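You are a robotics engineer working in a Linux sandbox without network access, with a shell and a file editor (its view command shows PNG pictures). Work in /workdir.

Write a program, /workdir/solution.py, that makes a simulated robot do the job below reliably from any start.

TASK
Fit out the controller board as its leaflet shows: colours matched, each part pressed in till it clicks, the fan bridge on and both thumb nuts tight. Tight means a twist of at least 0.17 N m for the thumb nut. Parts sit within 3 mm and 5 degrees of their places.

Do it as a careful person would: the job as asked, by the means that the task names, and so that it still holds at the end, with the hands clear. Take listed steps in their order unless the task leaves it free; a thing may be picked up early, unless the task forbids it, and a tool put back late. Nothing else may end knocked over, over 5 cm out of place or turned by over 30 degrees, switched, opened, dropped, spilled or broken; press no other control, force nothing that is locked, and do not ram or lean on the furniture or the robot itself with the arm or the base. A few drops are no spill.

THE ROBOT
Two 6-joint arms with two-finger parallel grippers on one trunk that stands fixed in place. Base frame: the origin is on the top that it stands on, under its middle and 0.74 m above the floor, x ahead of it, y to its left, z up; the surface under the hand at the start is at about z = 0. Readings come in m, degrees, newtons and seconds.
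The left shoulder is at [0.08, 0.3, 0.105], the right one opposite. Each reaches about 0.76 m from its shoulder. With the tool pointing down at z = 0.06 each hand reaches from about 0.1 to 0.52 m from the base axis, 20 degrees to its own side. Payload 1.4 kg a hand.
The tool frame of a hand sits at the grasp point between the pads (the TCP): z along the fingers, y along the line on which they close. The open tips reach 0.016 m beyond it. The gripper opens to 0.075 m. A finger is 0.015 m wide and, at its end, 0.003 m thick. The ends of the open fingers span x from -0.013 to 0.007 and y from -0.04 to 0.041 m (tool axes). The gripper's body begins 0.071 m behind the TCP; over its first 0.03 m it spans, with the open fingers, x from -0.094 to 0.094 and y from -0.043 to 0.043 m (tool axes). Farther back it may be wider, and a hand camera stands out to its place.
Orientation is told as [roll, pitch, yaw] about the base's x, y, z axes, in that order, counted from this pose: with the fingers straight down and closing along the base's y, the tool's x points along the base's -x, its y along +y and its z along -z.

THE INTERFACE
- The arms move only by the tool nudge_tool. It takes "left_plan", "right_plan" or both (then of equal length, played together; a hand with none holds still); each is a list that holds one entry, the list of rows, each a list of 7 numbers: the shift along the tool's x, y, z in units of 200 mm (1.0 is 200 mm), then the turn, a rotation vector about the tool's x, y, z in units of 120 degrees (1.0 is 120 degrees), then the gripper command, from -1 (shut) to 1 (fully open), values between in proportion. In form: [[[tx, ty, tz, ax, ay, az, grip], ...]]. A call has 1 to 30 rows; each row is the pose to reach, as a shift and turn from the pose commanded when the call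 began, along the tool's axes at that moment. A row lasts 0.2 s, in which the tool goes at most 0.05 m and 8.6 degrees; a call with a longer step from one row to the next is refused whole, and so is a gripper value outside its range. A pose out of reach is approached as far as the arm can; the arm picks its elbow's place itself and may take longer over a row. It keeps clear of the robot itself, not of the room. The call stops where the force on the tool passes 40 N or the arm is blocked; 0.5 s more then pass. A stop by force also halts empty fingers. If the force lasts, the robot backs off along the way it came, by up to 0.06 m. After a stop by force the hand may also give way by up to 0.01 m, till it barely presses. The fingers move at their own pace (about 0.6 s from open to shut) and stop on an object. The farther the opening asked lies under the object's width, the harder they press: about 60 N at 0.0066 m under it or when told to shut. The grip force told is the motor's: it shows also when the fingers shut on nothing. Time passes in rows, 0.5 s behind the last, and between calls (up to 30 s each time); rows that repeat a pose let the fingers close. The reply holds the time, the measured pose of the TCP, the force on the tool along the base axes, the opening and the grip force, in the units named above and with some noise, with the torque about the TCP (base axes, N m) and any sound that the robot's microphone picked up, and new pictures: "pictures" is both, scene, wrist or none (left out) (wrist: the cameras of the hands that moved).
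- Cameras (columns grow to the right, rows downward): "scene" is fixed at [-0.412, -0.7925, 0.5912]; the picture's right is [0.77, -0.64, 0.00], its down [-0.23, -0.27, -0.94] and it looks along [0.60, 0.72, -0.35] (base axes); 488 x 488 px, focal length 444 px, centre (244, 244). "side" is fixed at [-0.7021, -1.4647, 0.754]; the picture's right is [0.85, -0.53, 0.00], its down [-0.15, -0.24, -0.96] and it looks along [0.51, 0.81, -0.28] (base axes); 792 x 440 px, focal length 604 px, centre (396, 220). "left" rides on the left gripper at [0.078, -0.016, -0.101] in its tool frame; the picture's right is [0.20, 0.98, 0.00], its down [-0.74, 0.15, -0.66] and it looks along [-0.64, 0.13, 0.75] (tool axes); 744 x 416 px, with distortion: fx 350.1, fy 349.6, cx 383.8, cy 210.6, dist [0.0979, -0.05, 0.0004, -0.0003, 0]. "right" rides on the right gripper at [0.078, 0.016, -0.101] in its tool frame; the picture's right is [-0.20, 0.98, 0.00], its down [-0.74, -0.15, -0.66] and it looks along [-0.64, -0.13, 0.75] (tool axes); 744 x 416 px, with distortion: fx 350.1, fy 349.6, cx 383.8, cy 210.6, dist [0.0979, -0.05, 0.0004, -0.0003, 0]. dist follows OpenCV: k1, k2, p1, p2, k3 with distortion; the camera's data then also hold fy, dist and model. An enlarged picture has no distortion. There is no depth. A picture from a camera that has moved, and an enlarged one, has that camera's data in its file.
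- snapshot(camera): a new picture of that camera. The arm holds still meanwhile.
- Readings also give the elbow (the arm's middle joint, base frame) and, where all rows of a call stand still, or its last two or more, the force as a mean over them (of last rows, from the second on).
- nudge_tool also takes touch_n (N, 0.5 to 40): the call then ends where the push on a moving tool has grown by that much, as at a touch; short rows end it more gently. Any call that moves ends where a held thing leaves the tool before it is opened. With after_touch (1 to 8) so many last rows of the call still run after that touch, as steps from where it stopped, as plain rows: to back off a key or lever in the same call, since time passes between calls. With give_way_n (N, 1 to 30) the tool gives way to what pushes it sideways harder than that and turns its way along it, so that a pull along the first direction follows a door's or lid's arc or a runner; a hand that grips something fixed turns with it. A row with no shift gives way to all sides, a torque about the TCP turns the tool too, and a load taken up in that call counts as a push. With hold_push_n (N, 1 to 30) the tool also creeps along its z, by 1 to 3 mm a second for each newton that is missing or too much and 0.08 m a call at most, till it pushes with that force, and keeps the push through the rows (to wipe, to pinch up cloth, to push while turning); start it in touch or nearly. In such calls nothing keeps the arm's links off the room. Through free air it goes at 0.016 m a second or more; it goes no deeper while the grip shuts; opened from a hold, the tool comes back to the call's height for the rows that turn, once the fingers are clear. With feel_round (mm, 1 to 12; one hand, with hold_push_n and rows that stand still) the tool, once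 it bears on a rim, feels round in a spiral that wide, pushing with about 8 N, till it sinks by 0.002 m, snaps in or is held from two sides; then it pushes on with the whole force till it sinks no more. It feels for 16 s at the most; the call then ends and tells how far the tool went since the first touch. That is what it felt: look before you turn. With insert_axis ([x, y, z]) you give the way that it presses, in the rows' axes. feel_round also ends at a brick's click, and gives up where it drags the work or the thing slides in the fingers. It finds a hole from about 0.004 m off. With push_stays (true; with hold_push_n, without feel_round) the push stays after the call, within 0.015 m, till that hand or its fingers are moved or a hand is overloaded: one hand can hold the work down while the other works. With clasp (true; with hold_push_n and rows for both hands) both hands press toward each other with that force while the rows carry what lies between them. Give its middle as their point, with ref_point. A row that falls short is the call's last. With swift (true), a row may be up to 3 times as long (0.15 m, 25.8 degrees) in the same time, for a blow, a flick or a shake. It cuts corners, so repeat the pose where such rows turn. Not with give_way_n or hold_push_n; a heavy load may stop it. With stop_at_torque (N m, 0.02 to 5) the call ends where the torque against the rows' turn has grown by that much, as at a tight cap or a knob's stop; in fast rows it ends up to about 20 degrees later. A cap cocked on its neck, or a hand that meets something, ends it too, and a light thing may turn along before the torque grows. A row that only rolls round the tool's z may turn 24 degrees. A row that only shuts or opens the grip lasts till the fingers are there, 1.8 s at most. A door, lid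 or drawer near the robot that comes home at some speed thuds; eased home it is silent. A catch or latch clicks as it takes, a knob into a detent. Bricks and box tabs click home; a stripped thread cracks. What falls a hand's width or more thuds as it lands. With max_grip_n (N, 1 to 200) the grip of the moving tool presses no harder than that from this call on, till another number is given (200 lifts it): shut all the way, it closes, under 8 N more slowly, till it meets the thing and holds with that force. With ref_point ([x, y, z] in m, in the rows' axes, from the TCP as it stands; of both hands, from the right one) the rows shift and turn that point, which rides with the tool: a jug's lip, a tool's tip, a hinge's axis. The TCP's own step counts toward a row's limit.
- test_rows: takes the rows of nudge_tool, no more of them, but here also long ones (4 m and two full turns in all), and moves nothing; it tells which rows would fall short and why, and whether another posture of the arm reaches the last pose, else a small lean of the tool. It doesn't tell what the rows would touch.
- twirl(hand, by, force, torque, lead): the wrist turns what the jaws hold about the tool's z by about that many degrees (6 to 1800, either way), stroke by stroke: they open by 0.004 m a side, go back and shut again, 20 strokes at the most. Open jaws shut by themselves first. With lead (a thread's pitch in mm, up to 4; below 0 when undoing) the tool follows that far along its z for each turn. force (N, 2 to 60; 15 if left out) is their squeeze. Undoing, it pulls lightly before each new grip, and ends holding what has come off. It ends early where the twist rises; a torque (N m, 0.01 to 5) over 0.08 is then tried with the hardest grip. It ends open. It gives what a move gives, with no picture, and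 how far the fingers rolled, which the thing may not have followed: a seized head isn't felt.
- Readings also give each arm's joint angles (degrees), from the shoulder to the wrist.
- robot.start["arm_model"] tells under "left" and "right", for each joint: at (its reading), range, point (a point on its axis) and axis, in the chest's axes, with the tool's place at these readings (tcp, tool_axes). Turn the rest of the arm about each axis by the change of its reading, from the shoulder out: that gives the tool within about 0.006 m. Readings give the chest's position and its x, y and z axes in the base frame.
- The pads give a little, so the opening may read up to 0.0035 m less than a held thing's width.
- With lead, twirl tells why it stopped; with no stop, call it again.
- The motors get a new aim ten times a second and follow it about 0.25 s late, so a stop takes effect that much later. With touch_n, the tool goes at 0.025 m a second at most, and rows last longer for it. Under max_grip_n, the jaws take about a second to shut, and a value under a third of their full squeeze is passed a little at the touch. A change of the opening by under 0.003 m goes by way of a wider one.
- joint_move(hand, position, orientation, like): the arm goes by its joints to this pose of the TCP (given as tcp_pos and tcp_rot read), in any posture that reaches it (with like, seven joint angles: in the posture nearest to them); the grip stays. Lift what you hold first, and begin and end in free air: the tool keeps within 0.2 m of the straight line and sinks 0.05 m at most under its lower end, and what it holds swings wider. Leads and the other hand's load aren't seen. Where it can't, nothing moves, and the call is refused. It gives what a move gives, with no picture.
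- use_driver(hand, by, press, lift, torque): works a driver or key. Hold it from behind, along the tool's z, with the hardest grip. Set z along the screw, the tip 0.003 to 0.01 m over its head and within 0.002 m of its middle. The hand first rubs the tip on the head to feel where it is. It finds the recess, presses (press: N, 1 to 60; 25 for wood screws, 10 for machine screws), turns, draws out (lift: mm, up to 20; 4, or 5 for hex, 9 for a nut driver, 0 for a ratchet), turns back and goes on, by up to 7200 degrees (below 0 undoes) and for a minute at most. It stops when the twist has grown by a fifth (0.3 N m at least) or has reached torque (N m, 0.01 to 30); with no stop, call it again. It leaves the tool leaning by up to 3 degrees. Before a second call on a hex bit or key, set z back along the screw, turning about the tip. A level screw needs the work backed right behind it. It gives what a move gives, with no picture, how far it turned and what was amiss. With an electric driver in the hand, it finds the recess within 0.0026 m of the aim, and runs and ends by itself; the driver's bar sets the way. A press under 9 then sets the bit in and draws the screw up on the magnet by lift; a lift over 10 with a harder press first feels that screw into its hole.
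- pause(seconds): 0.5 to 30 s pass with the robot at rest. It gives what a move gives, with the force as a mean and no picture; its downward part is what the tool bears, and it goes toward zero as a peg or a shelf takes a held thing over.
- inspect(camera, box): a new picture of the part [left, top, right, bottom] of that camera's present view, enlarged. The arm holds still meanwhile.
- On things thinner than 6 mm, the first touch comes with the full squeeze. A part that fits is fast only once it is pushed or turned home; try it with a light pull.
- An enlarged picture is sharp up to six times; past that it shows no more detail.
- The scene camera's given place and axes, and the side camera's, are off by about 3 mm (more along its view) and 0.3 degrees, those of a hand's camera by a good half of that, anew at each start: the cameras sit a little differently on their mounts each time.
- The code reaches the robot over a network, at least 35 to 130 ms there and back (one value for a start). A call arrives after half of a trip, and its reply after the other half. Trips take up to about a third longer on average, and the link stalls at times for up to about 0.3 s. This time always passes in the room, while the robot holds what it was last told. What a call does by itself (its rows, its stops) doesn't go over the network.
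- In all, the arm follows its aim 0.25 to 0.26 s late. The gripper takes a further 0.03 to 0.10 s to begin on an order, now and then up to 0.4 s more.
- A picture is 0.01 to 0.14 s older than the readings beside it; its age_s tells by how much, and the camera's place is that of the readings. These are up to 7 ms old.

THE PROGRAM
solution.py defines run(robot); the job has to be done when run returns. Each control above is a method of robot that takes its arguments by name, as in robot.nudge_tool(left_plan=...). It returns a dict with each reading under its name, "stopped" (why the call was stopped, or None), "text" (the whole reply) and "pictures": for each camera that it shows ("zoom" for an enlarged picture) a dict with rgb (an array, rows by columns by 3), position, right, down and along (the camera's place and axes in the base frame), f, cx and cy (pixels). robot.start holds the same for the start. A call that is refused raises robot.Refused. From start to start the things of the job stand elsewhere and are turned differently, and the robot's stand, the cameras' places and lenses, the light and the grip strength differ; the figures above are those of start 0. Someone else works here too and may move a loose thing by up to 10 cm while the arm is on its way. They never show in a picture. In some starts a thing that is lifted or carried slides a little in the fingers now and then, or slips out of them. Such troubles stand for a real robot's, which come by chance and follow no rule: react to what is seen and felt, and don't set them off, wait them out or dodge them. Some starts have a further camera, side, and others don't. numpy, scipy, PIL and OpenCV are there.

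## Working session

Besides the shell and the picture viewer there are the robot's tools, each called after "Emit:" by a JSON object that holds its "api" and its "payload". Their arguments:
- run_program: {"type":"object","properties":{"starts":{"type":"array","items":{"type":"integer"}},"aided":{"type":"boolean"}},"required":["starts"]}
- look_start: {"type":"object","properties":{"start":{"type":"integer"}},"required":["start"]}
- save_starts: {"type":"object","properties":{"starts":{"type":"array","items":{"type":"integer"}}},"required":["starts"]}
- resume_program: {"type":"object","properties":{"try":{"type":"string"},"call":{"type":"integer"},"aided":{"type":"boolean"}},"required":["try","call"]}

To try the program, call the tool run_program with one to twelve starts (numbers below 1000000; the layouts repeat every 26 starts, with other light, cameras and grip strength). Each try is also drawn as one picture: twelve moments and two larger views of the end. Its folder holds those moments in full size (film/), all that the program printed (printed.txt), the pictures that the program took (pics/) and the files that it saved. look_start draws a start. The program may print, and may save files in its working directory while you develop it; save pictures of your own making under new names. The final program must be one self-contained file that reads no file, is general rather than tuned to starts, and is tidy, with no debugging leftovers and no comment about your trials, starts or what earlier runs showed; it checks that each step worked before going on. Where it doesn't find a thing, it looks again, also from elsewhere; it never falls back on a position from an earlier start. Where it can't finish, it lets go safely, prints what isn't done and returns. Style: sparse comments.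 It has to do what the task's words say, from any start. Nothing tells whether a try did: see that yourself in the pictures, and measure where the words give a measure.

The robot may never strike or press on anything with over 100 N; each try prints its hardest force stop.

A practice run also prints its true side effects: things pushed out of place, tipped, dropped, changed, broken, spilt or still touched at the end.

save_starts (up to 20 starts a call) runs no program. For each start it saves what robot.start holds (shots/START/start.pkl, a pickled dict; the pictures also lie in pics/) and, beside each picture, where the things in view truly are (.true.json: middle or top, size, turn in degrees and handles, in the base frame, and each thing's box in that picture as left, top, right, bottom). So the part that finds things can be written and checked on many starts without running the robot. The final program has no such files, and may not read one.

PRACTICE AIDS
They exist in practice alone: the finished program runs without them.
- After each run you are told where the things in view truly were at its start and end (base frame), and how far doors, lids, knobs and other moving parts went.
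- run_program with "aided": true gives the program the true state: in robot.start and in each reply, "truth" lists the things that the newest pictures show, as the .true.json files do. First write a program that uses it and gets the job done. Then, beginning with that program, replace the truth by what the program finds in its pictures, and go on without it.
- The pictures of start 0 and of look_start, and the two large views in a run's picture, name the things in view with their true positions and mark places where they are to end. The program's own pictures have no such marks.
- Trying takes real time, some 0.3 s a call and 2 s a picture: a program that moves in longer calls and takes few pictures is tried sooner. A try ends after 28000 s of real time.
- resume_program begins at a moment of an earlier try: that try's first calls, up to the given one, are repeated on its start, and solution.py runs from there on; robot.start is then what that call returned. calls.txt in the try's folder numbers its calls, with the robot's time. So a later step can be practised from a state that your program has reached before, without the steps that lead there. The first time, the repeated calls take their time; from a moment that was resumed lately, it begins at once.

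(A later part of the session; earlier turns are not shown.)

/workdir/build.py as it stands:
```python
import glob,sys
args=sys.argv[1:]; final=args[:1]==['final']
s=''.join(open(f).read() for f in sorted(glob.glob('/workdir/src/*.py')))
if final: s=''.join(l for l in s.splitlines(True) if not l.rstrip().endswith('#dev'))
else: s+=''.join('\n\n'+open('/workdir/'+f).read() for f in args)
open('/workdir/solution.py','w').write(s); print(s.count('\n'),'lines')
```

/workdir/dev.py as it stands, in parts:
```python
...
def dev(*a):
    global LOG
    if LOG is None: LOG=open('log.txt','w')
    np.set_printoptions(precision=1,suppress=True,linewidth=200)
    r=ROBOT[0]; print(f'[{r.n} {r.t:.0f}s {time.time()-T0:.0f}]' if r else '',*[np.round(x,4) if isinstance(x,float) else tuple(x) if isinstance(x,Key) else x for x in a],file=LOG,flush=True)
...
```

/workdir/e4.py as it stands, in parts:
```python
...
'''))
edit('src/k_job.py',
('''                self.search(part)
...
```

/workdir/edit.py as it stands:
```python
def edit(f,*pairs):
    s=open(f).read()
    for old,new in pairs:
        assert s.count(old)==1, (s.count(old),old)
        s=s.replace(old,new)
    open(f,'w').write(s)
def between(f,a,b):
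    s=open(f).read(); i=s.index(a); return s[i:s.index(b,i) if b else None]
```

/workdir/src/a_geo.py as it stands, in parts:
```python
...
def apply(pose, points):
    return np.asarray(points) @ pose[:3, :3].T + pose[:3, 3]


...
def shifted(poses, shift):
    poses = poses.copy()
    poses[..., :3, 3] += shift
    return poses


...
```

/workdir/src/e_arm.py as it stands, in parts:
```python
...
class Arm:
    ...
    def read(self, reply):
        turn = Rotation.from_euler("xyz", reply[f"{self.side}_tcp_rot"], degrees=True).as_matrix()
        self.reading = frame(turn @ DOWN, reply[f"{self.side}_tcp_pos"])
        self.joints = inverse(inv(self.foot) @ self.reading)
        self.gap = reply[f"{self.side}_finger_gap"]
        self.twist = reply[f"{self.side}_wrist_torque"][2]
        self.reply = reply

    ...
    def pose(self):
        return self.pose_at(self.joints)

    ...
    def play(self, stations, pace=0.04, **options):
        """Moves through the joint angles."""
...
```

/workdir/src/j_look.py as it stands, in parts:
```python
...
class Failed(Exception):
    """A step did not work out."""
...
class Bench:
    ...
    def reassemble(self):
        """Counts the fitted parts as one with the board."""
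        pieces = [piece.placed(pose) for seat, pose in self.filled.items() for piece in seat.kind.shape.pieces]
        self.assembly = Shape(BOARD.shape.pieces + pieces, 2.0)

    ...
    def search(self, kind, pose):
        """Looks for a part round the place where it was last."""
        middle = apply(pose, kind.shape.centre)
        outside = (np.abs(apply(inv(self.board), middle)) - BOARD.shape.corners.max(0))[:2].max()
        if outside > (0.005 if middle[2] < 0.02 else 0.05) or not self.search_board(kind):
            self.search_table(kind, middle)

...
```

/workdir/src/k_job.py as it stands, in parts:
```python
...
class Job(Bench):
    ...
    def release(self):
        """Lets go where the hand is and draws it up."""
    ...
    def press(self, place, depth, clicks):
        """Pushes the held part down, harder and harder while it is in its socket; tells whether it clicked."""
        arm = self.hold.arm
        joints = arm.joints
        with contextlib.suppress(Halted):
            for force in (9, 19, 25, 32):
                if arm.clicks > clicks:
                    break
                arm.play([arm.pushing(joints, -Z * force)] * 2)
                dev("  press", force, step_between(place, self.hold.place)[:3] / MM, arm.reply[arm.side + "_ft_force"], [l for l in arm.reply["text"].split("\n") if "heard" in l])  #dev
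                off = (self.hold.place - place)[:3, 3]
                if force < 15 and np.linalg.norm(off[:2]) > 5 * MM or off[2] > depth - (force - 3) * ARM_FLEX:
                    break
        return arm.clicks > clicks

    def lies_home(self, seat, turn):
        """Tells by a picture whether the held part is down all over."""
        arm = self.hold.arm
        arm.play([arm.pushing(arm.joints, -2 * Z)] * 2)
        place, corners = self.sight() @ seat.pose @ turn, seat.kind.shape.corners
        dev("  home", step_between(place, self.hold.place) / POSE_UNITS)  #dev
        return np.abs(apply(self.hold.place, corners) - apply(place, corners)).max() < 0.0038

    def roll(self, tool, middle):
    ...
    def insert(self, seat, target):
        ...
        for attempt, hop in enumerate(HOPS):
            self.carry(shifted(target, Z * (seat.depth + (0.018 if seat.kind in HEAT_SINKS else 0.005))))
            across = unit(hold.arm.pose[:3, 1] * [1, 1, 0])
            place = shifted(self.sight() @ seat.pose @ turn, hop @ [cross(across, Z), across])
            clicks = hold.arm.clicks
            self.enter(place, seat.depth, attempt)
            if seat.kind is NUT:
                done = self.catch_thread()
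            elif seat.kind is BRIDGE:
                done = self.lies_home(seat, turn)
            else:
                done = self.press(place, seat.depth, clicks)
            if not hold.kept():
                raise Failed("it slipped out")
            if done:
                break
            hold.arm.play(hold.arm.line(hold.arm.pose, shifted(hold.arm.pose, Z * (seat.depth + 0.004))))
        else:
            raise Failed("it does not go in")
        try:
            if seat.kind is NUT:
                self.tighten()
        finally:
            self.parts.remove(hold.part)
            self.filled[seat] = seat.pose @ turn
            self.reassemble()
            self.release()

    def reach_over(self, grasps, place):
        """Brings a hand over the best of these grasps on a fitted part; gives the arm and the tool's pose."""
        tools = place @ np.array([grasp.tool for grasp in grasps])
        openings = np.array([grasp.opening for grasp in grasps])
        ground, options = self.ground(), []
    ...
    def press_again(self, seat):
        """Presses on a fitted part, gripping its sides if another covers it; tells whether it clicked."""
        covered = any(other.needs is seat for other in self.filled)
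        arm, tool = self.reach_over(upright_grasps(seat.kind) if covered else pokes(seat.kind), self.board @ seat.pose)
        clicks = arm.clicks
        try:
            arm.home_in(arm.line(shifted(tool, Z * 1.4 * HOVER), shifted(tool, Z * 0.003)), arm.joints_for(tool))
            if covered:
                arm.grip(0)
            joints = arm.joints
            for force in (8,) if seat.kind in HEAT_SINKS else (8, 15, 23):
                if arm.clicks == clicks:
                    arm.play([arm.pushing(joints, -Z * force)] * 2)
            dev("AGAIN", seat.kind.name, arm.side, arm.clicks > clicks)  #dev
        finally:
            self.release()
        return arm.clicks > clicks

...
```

```bash
cd /workdir && grep -n "RIM\b\|FOOT\b\|def heat_sink" src/b_models.py | head -20; sed -n '/^def heat_sink/,/^def /p' src/b_models.py; grep -n "HEAT_SINKS =" -A2 src/b_models.py; grep -n "^TIPS\|^PAD\|^HOVER\|^SLACK\|^NARROW" src/*.py; cat > q20.py <<'E'
import glob,re
for f in sorted(glob.glob('runs/0[34]*/log.txt')):
    L=open(f).read().split('\n'); kind=None
    for i,l in enumerate(L):
        if ' plan ' in ' '+l: kind=l
        if 'press 32' in l or ('press 25' in l and 'snap' not in l and 'press 32' not in L[i+1]):
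            print(f[5:17],kind[:60],'|',l[:110])
E
python q20.py | cut -c1-190 | tail -40; cat dev.py | grep -n "ONLY" -B3 -A12 | head -70
```

```text
6:FOOT = 8.0
7:RIM = 6.9
46:        keyed_foot(18, 28, FOOT, 4.2, "black"), box(23, 33, FOOT, top, colour, bevel=0.6),
52:def heat_sink(colour):
69:    keyed_foot(20, 11, FOOT, 3.5, "green"), box(22.8, 13.9, FOOT, 20.8, "green", bevel=0.4),
74:    keyed_foot(46, 16, FOOT, 4, "black"), box(52, 22.2, FOOT, 16.6, "teal", bevel=0.6),
78:    keyed_foot(22, 22, FOOT, 4, "black"), box(26, 26, FOOT, 31.7, "orange", bevel=0.6),
97:        pieces += [box(31.2, 41.4, 0, 0.05, colour, x, 44), *socket(23.8, 33.8, 0, RIM, "black", x, 44),
98:                   *socket(25.8, 16.8, 0, RIM, "green", x, -52)]
100:        pieces += [box(19.2, 36.3, 0, 0.05, colour, x, -8), *socket(11.8, 29.8, 0, RIM, "black", x, -8)]
101:    pieces += socket(51.8, 21.8, 0, RIM, "black", -66, -8) + socket(27.8, 27.8, 0, RIM, "pale", -4, -8)
123:ARM_FOOT = Shape([box(76, 204, 0, 20, "finger"), disc(80, 20, 70, "finger")], 50)
def heat_sink(colour):
    fins = [box(1.15, 14, 4.6, 17, colour, x=3.21 * k) for k in range(-2, 3)]
    return Kind(f"{colour} heat sink", colour, [box(14, 14, 0, 4.6, colour, bevel=0.3)] + fins,
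                [(14, 14, 6.7, 17, 0)], symmetry=2)


def fuse(colour):
66:HEAT_SINKS = [heat_sink(colour) for colour in DRIVER_COLOURS]
67-FUSES = [fuse(colour) for colour in FUSE_COLOURS]
68-TERMINAL = Kind("terminal block", "green", [
src/i_plan.py:5:HOVER = 0.025
src/i_plan.py:6:SLACK = 0.010
src/i_plan.py:8:NARROW = 0.004
src/i_plan.py:10:PAD = np.array([[x, 0, z] for z in np.arange(15.25, 0, -1.5) for x in np.arange(5.5, -5 - 0.82 * (15 - z), -1.5)]) * MM
src/i_plan.py:11:TIPS = np.array([[7, 0, 16], [-5, 0, 16], [-18, 0, 0]]) * MM
035_start48/ [527 1050s 1020] plan purple heat sink left (0, 0, 1, 0, 0,  | [549 1096s 1052]   press 32 [-2.   1.1 -7.6] [0.5, -0.8, 26.7] []
035_start48/ [527 1050s 1020] plan purple heat sink left (0, 0, 1, 0, 0,  | [558 1111s 1063]   press 32 [ 0.3  2.1 -6.9] [-1.0, -0.5, 26.2] []
035_start48/ [527 1050s 1020] plan purple heat sink left (0, 0, 1, 0, 0,  | [567 1126s 1076]   press 32 [-0.4  0.1 -8.1] [-1.5, 0.3, 27.0] []
035_start48/ [527 1050s 1020] plan purple heat sink left (0, 0, 1, 0, 0,  | [576 1141s 1088]   press 32 [-1.3  3.  -7.3] [-1.7, 0.6, 27.0] []
035_start48/ [588 1164s 1102] plan purple heat sink left (0, 0, 1, 0, 0,  | [602 1195s 1123]   press 32 [ 1.1  1.9 -7.2] [0.2, -0.6, 27.6] []
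035_start48/ [588 1164s 1102] plan purple heat sink left (0, 0, 1, 0, 0,  | [611 1210s 1135]   press 32 [-0.1  2.  -6.5] [-2.6, 0.6, 26.7] []
035_start48/ [588 1164s 1102] plan purple heat sink left (0, 0, 1, 0, 0,  | [620 1226s 1148]   press 32 [ 0.7  2.  -7.1] [-1.3, 0.4, 27.8] []
035_start48/ [588 1164s 1102] plan purple heat sink left (0, 0, 1, 0, 0,  | [629 1241s 1161]   press 32 [ 1.4  0.9 -7.1] [-1.0, 0.3, 28.1] []
035_start48/ [588 1164s 1102] plan purple heat sink left (0, 0, 1, 0, 0,  | [638 1256s 1174]   press 32 [ 0.   2.4 -5.7] [-2.5, -0.8, 28.2] []
035_start48/ [650 1278s 1189] plan purple heat sink left (0, 0, 1, 0, 0,  | [663 1308s 1208]   press 32 [-0.8  1.5 -7.9] [0.8, 0.3, 25.9] []
035_start48/ [650 1278s 1189] plan purple heat sink left (0, 0, 1, 0, 0,  | [672 1323s 1220]   press 32 [ 1.9  1.3 -7.6] [-2.1, 0.2, 26.1] []
035_start48/ [650 1278s 1189] plan purple heat sink left (0, 0, 1, 0, 0,  | [681 1338s 1232]   press 32 [-0.6  1.9 -8.2] [0.5, -0.8, 27.9] []
035_start48/ [650 1278s 1189] plan purple heat sink left (0, 0, 1, 0, 0,  | [690 1353s 1244]   press 32 [  2.5   3.3 -10.8] [-2.0, 0.9, 25.1] []
035_start48/ [650 1278s 1189] plan purple heat sink left (0, 0, 1, 0, 0,  | [699 1368s 1256]   press 32 [ 1.1  0.7 -7.3] [-2.3, 1.3, 27.6] []
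035_start48/ [711 1391s 1270] plan purple heat sink left (0, 0, 1, 0, 0,  | [724 1420s 1289]   press 32 [ 0.8  1.4 -6.3] [-2.5, 0.6, 26.8] []
035_start48/ [711 1391s 1270] plan purple heat sink left (0, 0, 1, 0, 0,  | [733 1435s 1301]   press 32 [-1.5  1.1 -8.3] [-2.4, 0.4, 26.9] []
035_start48/ [711 1391s 1270] plan purple heat sink left (0, 0, 1, 0, 0,  | [742 1449s 1312]   press 32 [ 0.4  1.7 -6.7] [-0.3, -0.4, 27.8] []
035_start48/ [711 1391s 1270] plan purple heat sink left (0, 0, 1, 0, 0,  | [751 1464s 1323]   press 32 [ 0.1  0.5 -7. ] [-0.9, -0.2, 27.4] []
035_start48/ [711 1391s 1270] plan purple heat sink left (0, 0, 1, 0, 0,  | [760 1479s 1335]   press 32 [-1.2  1.6 -7.9] [-1.1, -0.2, 26.5] []
035_start51/ [180 398s 485] plan yellow heat sink left (0, 1, 1, -10, 0,  | [195 428s 503]   press 32 [ -2.7   3.5 -10.4] [-0.2, -0.1, 25.7] []
035_start51/ [180 398s 485] plan yellow heat sink left (0, 1, 1, -10, 0,  | [204 444s 516]   press 32 [ -3.2   3.6 -12.9] [0.2, -0.4, 27.2] []
035_start51/ [180 398s 485] plan yellow heat sink left (0, 1, 1, -10, 0,  | [213 459s 527]   press 32 [ -2.6   4.4 -14.5] [0.1, 0.8, 27.8] []
035_start51/ [180 398s 485] plan yellow heat sink left (0, 1, 1, -10, 0,  | [222 475s 538]   press 32 [ -3.9   5.3 -14.9] [-1.1, 1.0, 27.5] []
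035_start51/ [180 398s 485] plan yellow heat sink left (0, 1, 1, -10, 0,  | [231 491s 550]   press 32 [ -1.2   3.7 -12.7] [1.7, -0.8, 27.9] []
035_start51/ [241 511s 562] plan yellow heat sink right (0, 1, 1, 10, 0,  | [257 546s 583]   press 32 [ 1.1  4.6 -7.8] [-3.4, -4.1, 25.3] []
035_start51/ [241 511s 562] plan yellow heat sink right (0, 1, 1, 10, 0,  | [266 561s 594]   press 32 [ 0.4  2.9 -7.1] [-1.6, -2.6, 27.1] []
035_start51/ [241 511s 562] plan yellow heat sink right (0, 1, 1, 10, 0,  | [275 575s 604]   press 32 [ 1.   4.9 -6.9] [-3.8, -3.9, 25.9] []
038_start87/ [146 320s 564] plan red heat sink left (0, 1, 1, -10, 0, 0)  | [162 354s 589]   press 32 [-2.9  0.4 -7.4] [-2.0, 2.7, 26.5] []
038_start87/ [146 320s 564] plan red heat sink left (0, 1, 1, -10, 0, 0)  | [170 368s 600]   press 32 [-1.3  0.7 -6.3] [-2.7, 1.6, 26.3] []
041_start103 [298 686s 910] plan red heat sink left (0, 1, 1, 0, 0, 0) fi | [317 728s 947]   press 32 [-3.   0.4 -6.1] [-1.1, 1.6, 27.9] []
041_start103 [298 686s 910] plan red heat sink left (0, 1, 1, 0, 0, 0) fi | [325 743s 961]   press 32 [-2.6  1.8 -8.5] [-1.4, 1.1, 27.4] []
041_start103 [298 686s 910] plan red heat sink left (0, 1, 1, 0, 0, 0) fi | [333 758s 976]   press 32 [-2.2  2.1 -5.8] [-1.5, 1.0, 27.5] []
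041_start103 [298 686s 910] plan red heat sink left (0, 1, 1, 0, 0, 0) fi | [341 772s 991]   press 32 [-1.8  2.1 -9.4] [-0.5, 0.6, 27.2] []
041_start103 [349 788s 1005] plan red heat sink left (0, 1, 1, 0, 0, 0) f | [371 835s 1061]   press 32 [-2.6 -0.4 -5.7] [-0.7, 1.0, 27.6] []
041_start103 [349 788s 1005] plan red heat sink left (0, 1, 1, 0, 0, 0) f | [384 861s 1094]   press 32 [-2.6  0.3 -5.2] [-0.2, -0.1, 28.1] []
044_start134 [198 459s 670] plan yellow heat sink left (0, 1, 1, -30, 0,  | [213 489s 700]   press 32 [ -3.2   4.7 -11.9] [1.2, -2.0, 27.8] []
044_start134 [198 459s 670] plan yellow heat sink left (0, 1, 1, -30, 0,  | [221 505s 717]   press 32 [ -5.3   5.  -12. ] [1.2, -1.1, 27.4] []
044_start139 [99 214s 437] plan blue driver module left (0, 0, -1, -10, 0 | [114 251s 478]   press 32 [ 0.2  2.4 -5.4] [-3.2, 2.4, 26.0] []
044_start139 [99 214s 437] plan blue driver module left (0, 0, -1, -10, 0 | [122 265s 495]   press 32 [-0.4  1.4 -5.7] [-1.5, -0.4, 28.4] []
044_start151 [335 771s 935] plan red fuse right (0, 0, 1, -30, 0, 0) fina | [362 830s 981]   press 32 [-4.9 -1.1 -7.9] [-1.3, 0.1, 27.4] []
80-    FITTED[:]=d['fitted']
81-    job.assembly=Shape(BOARD.shape.pieces+[piece.placed(P) for n,P in FITTED for piece in K[n].shape.pieces],2.0)
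82-    return job,d['i']
83:RESUME=None; ONLY=None
84-dev_checkpoint=checkpoint; whole_run=run
85-def run(robot):
86-    ROBOT[0]=robot=Recorder(robot); seats=SEATS
87:    if ONLY is None and not RESUME:
88-        whole_run(robot); return dev('END',len(FITTED),'fitted',__import__('resource').getrusage(0).ru_maxrss//1024,'MB',round(time.process_time()),'cpu s')
89-    if RESUME: job,i0=restore(robot,'/workdir/runs/'+RESUME)
90-    else: job=Job(robot); job.prepare(); i0=0
91:    for i in (range(i0,len(seats)) if ONLY is None else ONLY):
92-        checkpoint(job,i)
93-        why=job.fill(seats[i]); job.secure()
94-        if why: print('Not done:',seats[i].kind.name,why); dev('NOT FITTED',why)
95-    job.check_seats()
96:    checkpoint(job,(ONLY[-1] if ONLY else len(seats)-1)+1)
97-    job.park(); dev('END',__import__('resource').getrusage(0).ru_maxrss//1024,'MB',round(time.process_time()),'cpu s')
```

```bash
cd /workdir && python q20.py | awk '{print $1,$5,$6,$7,$8}' | sort | uniq -c; for a in "044_start134 198 245" "041_start103 298 400" "038_start87 146 190"; do set -- $a; echo == $1; awk -v a=$2 -v b=$3 '{n=substr($1,2)+0} n>=a && n<=b' runs/$1/log.txt | grep -v "  seat" | cut -c1-135 | sed 's/ [0-9]*s [0-9]*\]/]/' | head -60; done
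```

```text
      5 031_start47/ plan red fuse right
      1 031_start47/ plan terminal block right
      2 031_start51/ plan blue heat sink
      1 031_start51/ plan processor module left
      2 031_start51/ plan yellow driver module
      2 031_start51/ plan yellow heat sink
      5 035_start42/ plan blue heat sink
      5 035_start42/ plan red heat sink
     43 035_start48/ plan purple heat sink
      8 035_start51/ plan yellow heat sink
      2 038_start87/ plan red heat sink
      6 041_start103 plan red heat sink
      2 044_start134 plan yellow heat sink
      2 044_start139 plan blue driver module
      1 044_start151 plan red fuse right
== 044_start134
[198] plan yellow heat sink left (0, 1, 1, -30, 0, 0) final True cost 1.8
[202] examine 15 yellow heat sink 1.0 0.85 [-1.9  0.3  0.   0.1  0.  -3.6]
[204] picked [-0.3 -0.3  0.2] gap 0.0129 w 0.014
[208]   rival 0.39 0.61
[208] sight 16 0.39 116 0.95 761 inhand [-0.9 -1.3  0.1 -0.3  0.4 -0.1] host [-0.2 -0.8  1.4 -0.3 -0.1 -0.1]
[209] entered [ 0.7 -1.   3.7 -0.3 -0.4 -0.2] [0.6, -1.4, 2.0] False
[210]   press 9 [1.4 0.4 1.3] [1.8, -2.4, 8.7] []
[211]   press 19 [-1.3  1.6 -2. ] [1.7, -1.3, 19.0] []
[212]   press 25 [-2.7  3.3 -5.2] [1.1, -1.3, 22.7] []
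[213]   press 32 [ -3.2   4.7 -11.9] [1.2, -2.0, 27.8] []
[216] sight 17 0.75 172 0.91 738 inhand [-0.4 -0.   0.3  0.   0.9 -0. ] host [ 0.2 -0.5  1.2 -0.2 -0.  -0. ]
[217] entered [-0.3 -1.1  3.9 -0.5  0.  -0.2] [2.6, -2.6, 3.4] False
[218]   press 9 [-0.6  0.4  1.4] [0.5, 0.0, 8.4] []
[219]   press 19 [-2.2  2.4 -2. ] [-0.4, 0.4, 16.8] []
[220]   press 25 [-4.3  3.7 -5.3] [-0.5, 0.6, 22.4] []
[221]   press 32 [ -5.3   5.  -12. ] [1.2, -1.1, 27.4] []
[224] sight 18 0.79 173 0.93 669 inhand [-0.5 -0.3  0.4 -0.  -0.6 -0.1] host [-0.5 -0.6  0.9 -0.2  0.  -0.1]
[225]   POP True
[225] entered [ 0.5 -0.2  0.3 -0.1 -0.1  0.2] [3.2, -3.0, 2.9] True
[232]   views 90 [(np.float64(0.82), 2968, [0.8, 0.1, 0.1]), (np.float64(0.89), 3185, [-0.9, -0.7, 0.1])]
[240]   views 90 [(np.float64(0.92), 2907, [0.9, -0.8, -0.1]), (np.float64(0.86), 3873, [-1.4, 1.2, -0.4])]
[243] AGAIN yellow driver module right True
== 041_start103
[298] follow 30 0.607 [-1.1 -2.7 -0.6  0.  -0.   2.5]
[298] examine 31 red heat sink 0.87 0.47 [  -3.    -3.1  -17.1    2.2 -178.8   -0.5]
[298] plan red heat sink left (0, 1, 1, 0, 0, 0) final True cost 0.1
[301] examine 32 red heat sink 0.83 0.58 [ 0.5  1.1  0.3  0.6 -3.  -0.2]
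[303] picked [0.3 0.3 0.2] gap 0.0132 w 0.014
[307]   rival 0.06 0.19
[307] sight 33 0.19 46 0.85 578 inhand [-0.3 -0.3  1.6 -0.   0.3 -0.1] host [-0.9 -0.4 -0.5 -0.  -0.  -0.2]
[308] entered [-0.2 -0.6  3.9 -0.3 -0.   0.1] [2.7, -3.2, 5.6] False
[309]   press 9 [-1.2 -1.7  3. ] [0.7, -1.1, 9.1] []
[312]   rival 0.04 0.23
[312] sight 34 0.23 56 0.82 559 inhand [-0.  -0.6  1.6 -0.1  2.1 -0.2] host [-1.2 -0.5 -0.4 -0.  -0.  -0.2]
[313] entered [-0.1 -0.3  2.2 -0.1  0.1 -0.2] [2.7, -1.5, 3.7] False
[314]   press 9 [-0.6 -0.6  0.9] [1.4, -2.1, 9.3] []
[315]   press 19 [-0.8 -1.  -0.3] [-1.3, 1.0, 16.1] []
[316]   press 25 [-0.9 -1.  -1. ] [-1.2, 1.9, 22.5] []
[317]   press 32 [-3.   0.4 -6.1] [-1.1, 1.6, 27.9] []
[320]   rival 0.2 0.21
[320] sight 35 0.2 56 0.83 565 inhand [-0.1 -0.2  0.1 -0.   0.  -0.1] host [-0.8 -0.7 -0.6 -0.1 -0.  -0.2]
[321] entered [-0.1  0.4  0.7  0.1 -0.3  0.1] [1.2, -0.1, 1.8] False
[322]   press 9 [-0.9  0.  -2.8] [-0.3, -0.5, 8.6] []
[323]   press 19 [-1.4  0.5 -4.3] [-0.9, 2.3, 15.5] []
[324]   press 25 [-1.8  0.  -5.1] [0.8, -0.1, 22.8] []
[325]   press 32 [-2.6  1.8 -8.5] [-1.4, 1.1, 27.4] []
[328]   rival 0.23 0.28
[328] sight 36 0.23 38 0.86 585 inhand [-0.6 -0.2 -0.1 -0.   0.4 -0. ] host [-1.1 -0.8 -0.6 -0.  -0.  -0.2]
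[329] entered [ 0.3 -0.1  2.4 -0.  -0.2 -0.1] [1.7, -1.7, 4.3] False
[330]   press 9 [-0.2 -0.2  1.1] [1.6, -1.5, 9.4] []
[331]   press 19 [-0.3 -0.2 -0.2] [-0.2, -1.3, 18.1] []
[332]   press 25 [-0.6  0.1 -1.4] [0.3, -0.5, 23.1] []
[333]   press 32 [-2.2  2.1 -5.8] [-1.5, 1.0, 27.5] []
[336]   rival 0.19 0.29
[336] sight 37 0.19 26 0.85 626 inhand [-0.9  0.1 -0.6  0.   0.3  0. ] host [-1.1 -0.8 -0.5 -0.  -0.  -0.2]
[337] entered [ 1.3  0.9  0.1  0.1 -0.4 -0. ] [2.6, -4.5, 2.0] False
[338]   press 9 [ 0.6  0.6 -2.2] [1.2, -0.3, 8.1] []
[339]   press 19 [ 0.4  0.5 -4. ] [-1.8, 1.9, 15.8] []
[340]   press 25 [ 0.3  0.7 -4.6] [0.2, -0.3, 22.0] []
[341]   press 32 [-1.8  2.1 -9.4] [-0.5, 0.6, 27.2] []
[342] TROUBLE red heat sink Failed('it does not go in')
[344]   rival 0.53 0.49
[344] sight 38 0.53 73 0.19 13 inhand [ 0.7  0.5 -0.1  0.  -0.4  0.1] host [-0.6 -1.  -0.  -0.   0.  -0. ]
[349] plan red heat sink left (0, 1, 1, 0, 0, 0) final True cost 0.1
[351] examine 39 red heat sink 0.91 0.64 [ 0.1  0.   0.3  0.6 -2.   0.1]
[353] picked [ 0.7 -0.3  0.5] gap 0.0132 w 0.014
[356]   rival 0.25 0.26
[356] sight 40 0.25 53 0.86 571 inhand [-0.  -0.3  0.2 -0.1 -0.8 -0.1] host [-1.  -0.2 -0.4 -0.   0.  -0.2]
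[357] entered [ 0.4 -0.9  5.7 -0.3 -0.3  0.1] [1.9, -3.3, 4.5] False
[358]   press 9 [-0.5 -1.6  4.8] [3.3, -3.6, 10.4] []
[361]   rival 0.22 0.24
[361] sight 41 0.22 45 0.84 568 inhand [-1.1 -0.7 -0.3 -0.1  0.5 -0.2] host [-1.5 -0.1 -0.8  0.  -0.  -0.2]
[362] entered [ 1.1 -1.1  5.6 -0.5 -0.5 -0. ] [-1.0, 2.2, 2.0] False
[363]   press 9 [ 0.6 -1.6  5. ] [-3.0, 4.4, 7.4] []
[366]   rival 0.3 0.39
[366] sight 42 0.3 49 0.82 580 inhand [-0.4 -0.5  0.3 -0.   0.5 -0.2] host [-1.6 -0.3 -0.7 -0.  -0.  -0.2]
[367] entered [ 0.4 -0.9  1.6 -0.3 -0.1 -0. ] [2.6, -3.2, 2.6] False
[368]   press 9 [-0.7 -1.5  0.4] [0.1, 0.4, 8.7] []
[369]   press 19 [-0.8 -1.8 -0.7] [0.9, -0.6, 18.7] []
[370]   press 25 [-0.8 -1.9 -1.7] [-0.7, 0.6, 23.0] []
[371]   press 32 [-2.6 -0.4 -5.7] [-0.7, 1.0, 27.6] []
[374]   rival 0.37 0.38
[374] sight 43 0.37 59 0.82 556 inhand [-0.3  0.  -0.1 -0.   0.2  0. ] host [-0.9 -0.2 -0.6 -0.  -0.  -0.2]
== 038_start87
[146] plan red heat sink left (0, 1, 1, -10, 0, 0) final True cost 0.3
[150] examine 9 red heat sink 1.06 0.97 [-1.4  3.5 -0.2  0.   0.  -0.5]
[154] picked [-0.1  0.5 -0.3] gap 0.0129 w 0.014
[157]   rival 0.42 0.44
[157] sight 10 0.42 96 0.89 782 inhand [ 0.8  0.4  0.4  0.1 -0.3  0.1] host [-1.   0.4 -0.3 -0.2  0.1 -0.2]
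[158] entered [ 0.2 -0.4  4.2 -0.4 -0.1  0. ] [2.7, -3.2, 4.8] False
[159]   press 9 [-0.3 -0.4  2.6] [1.2, -1.2, 10.3] []
[160]   press 19 [-0.6 -0.5  0.6] [-2.2, 1.4, 16.3] []
[161]   press 25 [-1.3 -0.7 -1. ] [-1.6, 1.3, 21.6] []
[162]   press 32 [-2.9  0.4 -7.4] [-2.0, 2.7, 26.5] []
[165]   rival 0.36 0.43
[165] sight 11 0.36 97 0.87 703 inhand [-0.1  0.2  0.3  0.  -0.6  0. ] host [-1.3  0.3 -0.3 -0.1  0.1 -0.2]
[166] entered [ 0.8 -1.   3.7 -0.2 -0.3 -0.1] [-0.5, 1.5, 3.3] False
[167]   press 9 [ 0.4 -1.   2.2] [-2.4, 2.2, 7.5] []
[168]   press 19 [ 0.3 -1.1  0.5] [2.2, -2.8, 18.7] []
[169]   press 25 [ 0.3 -0.7 -1. ] [-1.7, 0.3, 22.6] []
[170]   press 32 [-1.3  0.7 -6.3] [-2.7, 1.6, 26.3] []
[173]   rival 0.4 0.53
[173] sight 12 0.4 121 0.88 761 inhand [ 0.5 -0.2  0.8 -0.1 -0.2 -0. ] host [-1.1  0.6 -0.5 -0.1  0.1 -0.2]
[174] entered [-0.4  0.7 -0.5  0.2  0.1  0. ] [-2.1, 2.2, -0.7] True
[177] CHECKPOINT 5 call 177
[179] plan blue heat sink right (0, 0, 1, -10, 0, 0) final True cost 0.5
[183] examine 13 blue heat sink 1.05 0.96 [ 0.1  2.6  0.4  0.   0.  -4.8]
[187] picked [0.4 0.3 0.3] gap 0.013 w 0.014
[190] sight 14 0.84 318 0.93 683 inhand [-0.2 -0.4 -0.9 -0.   0.3  0.1] host [ 0.2  0.2  0.4  0.  -0.1 -0.1]
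```

```bash
cd /workdir && cat > q21.py <<'E'
import glob,re,collections
C=collections.defaultdict(collections.Counter); E=collections.defaultdict(list)
for f in sorted(glob.glob('runs/0[34]*/log.txt')):
    if int(f[5:8])<33: continue
    L=open(f).read().split('\n'); kind=None; ent=None
    for i,l in enumerate(L):
        m=re.search(r'\] plan (.*?) (left|right)',l)
        if m: kind=re.sub('red |blue |yellow |purple ','',m.group(1))
        if '] entered' in l:
            ent=float(re.search(r'entered \[(.*?)\]',l).group(1).split()[2])
            if l.endswith('True'): C[kind]['enter']+=1
        m=re.search(r'press (\d+)',l)
        if m:
            C[kind][m.group(1)+('+' if 'snap' in l else '-')]+=1
            if 'snap' in l and 'sink' in kind: E[m.group(1)].append(ent)
            if 'snap' in l and (m.group(1)=='32' or m.group(1)=='25' and 'sink' in kind): print(f[5:18],kind,ent,l[:100])
for k,v in C.items(): print(k,sorted(v.items()))
for k,v in E.items(): print(k,sorted(v))
E
python q21.py
cat > solution.py <<'E'
def run(robot):
    def go(rows, **k):
        s = robot.nudge_tool(left_plan=[rows], pictures="none", **k)
        print(s["t"], s["left_tcp_pos"], s["left_ft_force"], s["left_finger_gap"], [l for l in s["text"].split("\n") if "heard" in l or "stop" in l])
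    go([[0,0,0,0,0,0,-0.44]]*3)
    go([[0,0,-0.1,0,0,0,-0.44]]*3)
    go([[0,0,0,0,0,0,-0.9]]*3)
    for f in (4,8,15):
        go([[0,0,0,0,0,0,-0.9]]*10, hold_push_n=f)
    go([[0,0,-0.1,0,0,0,-0.9]]*3)
    robot.inspect(camera="left", box=[280,150,520,330])
E
```

```text
035_start51/l heat sink 0.3 [283 589s 614]   press 25 [ 1.5  3.8 -5.1] [-1.5, -1.7, 20.6] ['heard: snap']
heat sink [('19+', 2), ('19-', 72), ('25+', 1), ('25-', 71), ('32-', 71), ('9+', 73), ('9-', 84), ('enter', 24)]
driver module [('19-', 2), ('25-', 2), ('32-', 2), ('9+', 92), ('9-', 2), ('enter', 6)]
terminal block [('19+', 1), ('19-', 1), ('9+', 71), ('9-', 11), ('enter', 4)]
relay [('19+', 8), ('19-', 12), ('25+', 12), ('9-', 20)]
processor module [('9+', 17), ('enter', 1)]
fuse [('19+', 56), ('19-', 1), ('25-', 1), ('32-', 1), ('9-', 71)]
9 [-0.6, -0.4, 0.1, 0.2, 0.2, 0.2, 0.4, 0.4, 0.5, 0.5, 0.6, 0.6, 0.6, 0.6, 0.6, 0.7, 0.7, 0.7, 0.7, 0.7, 0.8, 0.8, 0.8, 0.9, 0.9, 1.0, 1.0, 1.0, 1.0, 1.1, 1.1, 1.1, 1.2, 1.2, 1.2, 1.2, 1.2, 1.2, 1.2, 1.3, 1.3, 1.3, 1.3, 1.3, 1.3, 1.4, 1.4, 1.4, 1.4, 1.5, 1.5, 1.5, 1.6, 1.6, 1.6, 1.7, 1.7, 1.7, 1.8, 1.8, 1.8, 1.9, 1.9, 1.9, 2.0, 2.0, 2.0, 2.2, 2.4, 2.4, 2.6, 3.0, 3.1]
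25 [0.3]
19 [-0.9, 1.0]
```

Emit:
{"api": "resume_program", "payload": {"try": "045_start135", "call": 176}}

```text
start 135: the program ran to its end; ended at 395 s after 8 calls; force stops 0; side effects: ctl sink red is still touched; picture: runs/048_start135/film.png
truly, at the start (base frame, m): fan bridge middle [0.473, 0.132, 0.007], turned -75.0 degrees; red driver module middle [0.371, 0.283, 0.011], turned -158.0 degrees; red heat sink middle [0.506, 0.313, 0.009], turned 105.0 degrees; blue driver module middle [0.309, -0.078, 0.011], turned -59.0 degrees; blue heat sink middle [0.294, 0.401, 0.009], turned -99.0 degrees; yellow driver module middle [0.18, 0.333, 0.011], turned 89.0 degrees; yellow heat sink middle [0.29, 0.267, 0.009], turned -28.0 degrees; purple driver module middle [0.153, 0.048, 0.011], turned 53.0 degrees; purple heat sink middle [0.149, 0.258, 0.009], turned 123.0 degrees; terminal block middle [0.402, -0.06, 0.011], turned 157.0 degrees; terminal block middle [0.564, -0.159, 0.011], turned -121.0 degrees; terminal block middle [0.21, 0.077, 0.011], turned -19.0 degrees; terminal block middle [0.217, -0.01, 0.011], turned 57.0 degrees; processor module middle [0.458, -0.124, 0.01], turned -155.0 degrees; relay middle [0.45, 0.386, 0.016], turned -47.0 degrees; red fuse middle [0.174, -0.032, 0.015], turned -33.0 degrees
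truly, at the end (base frame, m): fan bridge middle [0.473, 0.132, 0.007], turned -75.0 degrees; red driver module middle [0.367, 0.17, 0.023], turned -90.0 degrees; red heat sink middle [0.372, 0.171, 0.039], turned -90.0 degrees; blue driver module middle [0.367, 0.123, 0.023], turned -90.0 degrees; blue heat sink middle [0.294, 0.401, 0.009], turned -99.0 degrees; yellow driver module middle [0.367, 0.077, 0.023], turned -90.0 degrees; purple driver module middle [0.367, 0.031, 0.023], turned -90.0 degrees; purple heat sink middle [0.149, 0.258, 0.009], turned 123.0 degrees; terminal block middle [0.402, -0.06, 0.011], turned 157.0 degrees; terminal block middle [0.21, 0.077, 0.011], turned -19.0 degrees; terminal block middle [0.217, -0.01, 0.011], turned 57.0 degrees; processor module middle [0.458, -0.124, 0.01], turned -155.0 degrees; relay middle [0.45, 0.386, 0.016], turned -47.0 degrees; red fuse middle [0.174, -0.032, 0.015], turned -33.0 degrees; yellow fuse middle [0.256, -0.195, 0.015], turned 67.0 degrees; thumb nut middle [0.22, -0.059, 0.007], turned 71.0 degrees
383.6 [0.3687, 0.1738, 0.0554] [-0.3, 0.4, 0.8] 0.021 []
384.8 [0.3675, 0.1753, 0.0707] [-0.6, -0.1, -1.8] 0.021 []
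386.2 [0.3677, 0.1752, 0.0721] [-0.7, -0.4, -1.0] 0.0041 []
388.8 [0.3698, 0.1745, 0.0637] [3.1, -1.7, 5.8] 0.0041 []
391.3 [0.3699, 0.1739, 0.0631] [2.6, -1.9, 10.5] 0.0041 []
393.9 [0.3696, 0.174, 0.0621] [3.1, -1.2, 15.9] 0.0041 []
395.0 [0.3697, 0.1748, 0.0635] [-3.1, 1.1, 2.4] 0.0041 []
```

```bash
cd /workdir && grep -n "^STUD\b\|^STUD =" src/*.py; cat > e1.py <<'E'
from edit import edit
edit('src/k_job.py',
('''            for force in (9, 19, 25, 32):
''','''            for force in (9, 14) if self.hold.part.kind in HEAT_SINKS else (9, 19, 25, 32):
'''),
('''                    break
        return arm.clicks > clicks

    def lies_home''','''                    break
        if arm.clicks == clicks:
            arm.play([joints])
        return arm.clicks > clicks

    def lies_home'''),
('''.max() < 0.0038
''','''.max() < 0.48 * seat.depth
'''),
('''            elif seat.kind is BRIDGE:
                done = self.lies_home(seat, turn)
            else:
                done = self.press(place, seat.depth, clicks)
''','''            else:
                done = seat.kind is not BRIDGE and self.press(place, seat.depth, clicks) or self.lies_home(seat, turn)
'''),
('''            self.reassemble()
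            self.release()

''','''            self.reassemble()
            self.release()
        if seat in PART_SEATS and hold.arm.clicks == clicks and not self.press_again(seat):
            hold.arm.pops.append(Pop(apply(self.board, seat.pose[:3, 3]), True))
            raise Failed("it lies in its seat, but no click was heard")

'''))
E
python e1.py; cat > opt.py <<'E'
DROPS=0
ONLY=[0,1,2,3,4,5,6,7,8,14]
_press=Job.press; _enter=Job.enter; ATT=[0]
def enter(self, place, depth, attempt):
    k=self.hold.part.kind; ATT[0]=attempt
    if attempt==0 and k in (HEAT_SINKS[0],HEAT_SINKS[1],TERMINAL,FUSES[0]):
        a=np.random.default_rng().uniform(0,6.28); r=3.3 if k in HEAT_SINKS else 5
        place=shifted(place, r*MM*np.array([np.cos(a),np.sin(a),0])); dev('INJECT rim')
    _enter(self,place,depth,attempt)
def press(self, place, depth, clicks):
    k=self.hold.part.kind; arm=self.hold.arm
    if k is HEAT_SINKS[3]:
        _press(self,place,depth,clicks); dev('INJECT deaf',arm.clicks>clicks); arm.clicks=clicks; return False
    if k is HEAT_SINKS[2] or k in (HEAT_SINKS[0],HEAT_SINKS[1],TERMINAL,FUSES[0]) and ATT[0]:
        dev('INJECT skip'); return arm.clicks>clicks
    return _press(self,place,depth,clicks)
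Job.enter=enter; Job.press=press
E
python build.py dev.py opt.py
```

```text
src/b_models.py:9:STUD = 10.3
2393 lines
```

```bash
cd /workdir && python - <<'E'
from edit import edit
edit('src/k_job.py',('.max() < 0.48 * seat.depth','.max() < min(seat.depth / 2, 0.0038)'))
E
python build.py dev.py opt.py; awk 'length>120 && !/#dev$/' src/*.py
```

```text
2393 lines
```

Emit:
{"api": "run_program", "payload": {"starts": [135,134,87,130]}}

```text
start 135: the program ran to its end; ended at 1464 s after 758 calls; force stops 0; side effects: none; picture: runs/049_start135/film.png
truly, at the start (base frame, m): fan bridge middle [0.473, 0.132, 0.007], turned -75.0 degrees; red driver module middle [0.371, 0.283, 0.011], turned -158.0 degrees; red heat sink middle [0.506, 0.313, 0.009], turned 105.0 degrees; blue driver module middle [0.309, -0.078, 0.011], turned -59.0 degrees; blue heat sink middle [0.294, 0.401, 0.009], turned -99.0 degrees; yellow driver module middle [0.18, 0.333, 0.011], turned 89.0 degrees; yellow heat sink middle [0.29, 0.267, 0.009], turned -28.0 degrees; purple driver module middle [0.153, 0.048, 0.011], turned 53.0 degrees; purple heat sink middle [0.149, 0.258, 0.009], turned 123.0 degrees; terminal block middle [0.402, -0.06, 0.011], turned 157.0 degrees; terminal block middle [0.564, -0.159, 0.011], turned -121.0 degrees; terminal block middle [0.21, 0.077, 0.011], turned -19.0 degrees; terminal block middle [0.217, -0.01, 0.011], turned 57.0 degrees; processor module middle [0.458, -0.124, 0.01], turned -155.0 degrees; relay middle [0.45, 0.386, 0.016], turned -47.0 degrees; red fuse middle [0.174, -0.032, 0.015], turned -33.0 degrees
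truly, at the end (base frame, m): fan bridge middle [0.473, 0.132, 0.007], turned -75.0 degrees; red driver module middle [0.367, 0.169, 0.023], turned -90.0 degrees; red heat sink middle [0.372, 0.169, 0.039], turned -90.0 degrees; blue driver module middle [0.367, 0.123, 0.023], turned -90.0 degrees; blue heat sink middle [0.372, 0.123, 0.039], turned -90.0 degrees; yellow driver module middle [0.367, 0.077, 0.023], turned -90.0 degrees; yellow heat sink middle [0.372, 0.077, 0.039], turned -90.0 degrees; purple driver module middle [0.367, 0.031, 0.023], turned -90.0 degrees; purple heat sink middle [0.372, 0.031, 0.039], turned 90.0 degrees; terminal block middle [0.402, -0.06, 0.011], turned 157.0 degrees; terminal block middle [0.564, -0.159, 0.011], turned -121.0 degrees; terminal block middle [0.271, 0.169, 0.023], turned -90.0 degrees; terminal block middle [0.217, -0.01, 0.011], turned 57.0 degrees; processor module middle [0.458, -0.124, 0.01], turned -155.0 degrees; relay middle [0.45, 0.386, 0.016], turned -47.0 degrees; red fuse middle [0.177, 0.061, 0.015], turned 1.0 degrees
Not done: purple heat sink it lies in its seat, but no click was heard
Not done: red fuse it does not go in

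start 134: the program ran to its end; ended at 1532 s after 769 calls; force stops 0; side effects: none; picture: runs/049_start134/film.png
truly, at the start (base frame, m): fan bridge middle [0.439, -0.07, 0.007], turned -88.0 degrees; red driver module middle [0.463, 0.135, 0.011], turned -118.0 degrees; red heat sink middle [0.28, 0.162, 0.009], turned -30.0 degrees; blue driver module middle [0.507, -0.001, 0.011], turned -82.0 degrees; blue heat sink middle [0.288, 0.127, 0.009], turned 76.0 degrees; yellow driver module middle [0.506, 0.054, 0.011], turned 83.0 degrees; yellow heat sink middle [0.379, 0.211, 0.009], turned -176.0 degrees; purple driver module middle [0.215, -0.056, 0.011], turned -1.0 degrees; purple heat sink middle [0.177, -0.167, 0.009], turned 169.0 degrees; terminal block middle [0.393, -0.301, 0.011], turned -8.0 degrees; terminal block middle [0.132, -0.151, 0.011], turned 15.0 degrees; terminal block middle [0.226, -0.193, 0.011], turned 36.0 degrees; terminal block middle [0.516, -0.181, 0.011], turned -20.0 degrees; processor module middle [0.389, 0.095, 0.01], turned 41.0 degrees; relay middle [0.41, -0.261, 0.016], turned -172.0 degrees; red fuse middle [0.55, -0.366, 0.015], turned 0.0 degrees
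truly, at the end (base frame, m): fan bridge middle [0.439, -0.07, 0.007], turned -88.0 degrees; red driver module middle [0.367, -0.031, 0.023], turned -90.0 degrees; red heat sink middle [0.372, -0.031, 0.039], turned -90.0 degrees; blue driver module middle [0.367, -0.077, 0.023], turned -90.0 degrees; blue heat sink middle [0.372, -0.077, 0.039], turned -90.0 degrees; yellow driver module middle [0.367, -0.123, 0.023], turned -90.0 degrees; yellow heat sink middle [0.372, -0.123, 0.039], turned 90.0 degrees; purple driver module middle [0.367, -0.169, 0.023], turned -90.0 degrees; purple heat sink middle [0.372, -0.169, 0.039], turned 90.0 degrees; terminal block middle [0.393, -0.301, 0.011], turned -8.0 degrees; terminal block middle [0.271, -0.031, 0.023], turned -90.0 degrees; terminal block middle [0.226, -0.193, 0.011], turned 36.0 degrees; terminal block middle [0.516, -0.181, 0.011], turned -20.0 degrees; processor module middle [0.389, 0.095, 0.01], turned 41.0 degrees; relay middle [0.41, -0.261, 0.016], turned -172.0 degrees; red fuse middle [0.173, -0.049, 0.015], turned -120.0 degrees
Not done: purple heat sink it lies in its seat, but no click was heard
Not done: red fuse it does not go in

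start 87: the program ran to its end; ended at 1623 s after 809 calls; force stops 0; side effects: none; picture: runs/049_start87/film.png
truly, at the start (base frame, m): fan bridge middle [0.435, -0.221, 0.007], turned -83.0 degrees; red driver module middle [0.501, -0.101, 0.011], turned 158.0 degrees; red heat sink middle [0.341, 0.132, 0.009], turned 123.0 degrees; blue driver module middle [0.1, 0.123, 0.011], turned 130.0 degrees; blue heat sink middle [0.329, 0.095, 0.009], turned 127.0 degrees; yellow driver module middle [0.27, 0.035, 0.011], turned -92.0 degrees; yellow heat sink middle [0.18, 0.03, 0.009], turned -18.0 degrees; purple driver module middle [0.375, 0.061, 0.011], turned -94.0 degrees; purple heat sink middle [0.424, -0.073, 0.009], turned 102.0 degrees; terminal block middle [0.277, -0.25, 0.011], turned 122.0 degrees; terminal block middle [0.135, -0.268, 0.011], turned 166.0 degrees; terminal block middle [0.514, -0.302, 0.011], turned 21.0 degrees; terminal block middle [0.344, -0.27, 0.011], turned 162.0 degrees; processor module middle [0.49, -0.025, 0.01], turned -91.0 degrees; relay middle [0.44, 0.114, 0.016], turned 130.0 degrees; red fuse middle [0.191, -0.15, 0.015], turned -144.0 degrees
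truly, at the end (base frame, m): fan bridge middle [0.435, -0.221, 0.007], turned -83.0 degrees; red driver module middle [0.367, -0.031, 0.023], turned -90.0 degrees; red heat sink middle [0.372, -0.031, 0.039], turned 89.0 degrees; blue driver module middle [0.367, -0.077, 0.023], turned -90.0 degrees; blue heat sink middle [0.372, -0.077, 0.039], turned 91.0 degrees; yellow driver module middle [0.367, -0.123, 0.023], turned -90.0 degrees; yellow heat sink middle [0.372, -0.123, 0.039], turned -90.0 degrees; purple driver module middle [0.367, -0.169, 0.023], turned -90.0 degrees; purple heat sink middle [0.372, -0.169, 0.039], turned -90.0 degrees; terminal block middle [0.271, -0.031, 0.023], turned -90.0 degrees; terminal block middle [0.135, -0.268, 0.011], turned 166.0 degrees; terminal block middle [0.514, -0.302, 0.011], turned 21.0 degrees; terminal block middle [0.344, -0.27, 0.011], turned 162.0 degrees; processor module middle [0.49, -0.025, 0.01], turned -91.0 degrees; relay middle [0.44, 0.114, 0.016], turned 130.0 degrees; red fuse middle [0.177, -0.113, 0.015], turned -142.0 degrees
Not done: purple heat sink it lies in its seat, but no click was heard
Not done: red fuse it does not go in

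start 130: the program ran to its end; ended at 1384 s after 711 calls; force stops 0; side effects: none; picture: runs/049_start130/film.png
truly, at the start (base frame, m): fan bridge middle [0.482, -0.095, 0.007], turned -80.0 degrees; red driver module middle [0.343, 0.108, 0.011], turned 56.0 degrees; red heat sink middle [0.132, -0.008, 0.009], turned 78.0 degrees; blue driver module middle [0.181, -0.225, 0.011], turned 56.0 degrees; blue heat sink middle [0.113, 0.11, 0.009], turned -151.0 degrees; yellow driver module middle [0.498, 0.196, 0.011], turned 128.0 degrees; yellow heat sink middle [0.438, 0.126, 0.009], turned 13.0 degrees; purple driver module middle [0.261, 0.064, 0.011], turned 99.0 degrees; purple heat sink middle [0.192, 0.105, 0.009], turned 91.0 degrees; terminal block middle [0.127, -0.086, 0.011], turned -100.0 degrees; terminal block middle [0.229, 0.006, 0.011], turned 126.0 degrees; terminal block middle [0.168, -0.109, 0.011], turned -132.0 degrees; terminal block middle [0.236, -0.247, 0.011], turned -32.0 degrees; processor module middle [0.439, 0.197, 0.01], turned 89.0 degrees; relay middle [0.401, -0.292, 0.016], turned 31.0 degrees; red fuse middle [0.302, -0.242, 0.005], turned 179.0 degrees
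truly, at the end (base frame, m): fan bridge middle [0.482, -0.095, 0.007], turned -80.0 degrees; red driver module middle [0.367, -0.031, 0.023], turned -90.0 degrees; red heat sink middle [0.372, -0.031, 0.039], turned 90.0 degrees; blue driver module middle [0.367, -0.077, 0.023], turned -90.0 degrees; blue heat sink middle [0.372, -0.077, 0.039], turned -90.0 degrees; yellow driver module middle [0.367, -0.123, 0.023], turned -90.0 degrees; yellow heat sink middle [0.372, -0.123, 0.039], turned -90.0 degrees; purple driver module middle [0.367, -0.169, 0.023], turned -90.0 degrees; purple heat sink middle [0.372, -0.169, 0.039], turned 90.0 degrees; terminal block middle [0.127, -0.086, 0.011], turned -100.0 degrees; terminal block middle [0.271, -0.031, 0.023], turned -90.0 degrees; terminal block middle [0.168, -0.109, 0.011], turned -132.0 degrees; terminal block middle [0.236, -0.247, 0.011], turned -32.0 degrees; processor module middle [0.439, 0.197, 0.01], turned 89.0 degrees; relay middle [0.401, -0.292, 0.016], turned 31.0 degrees; red fuse middle [0.178, -0.026, 0.015], turned -118.0 degrees
Not done: purple heat sink it lies in its seat, but no click was heard
Not done: red fuse it does not go in
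```

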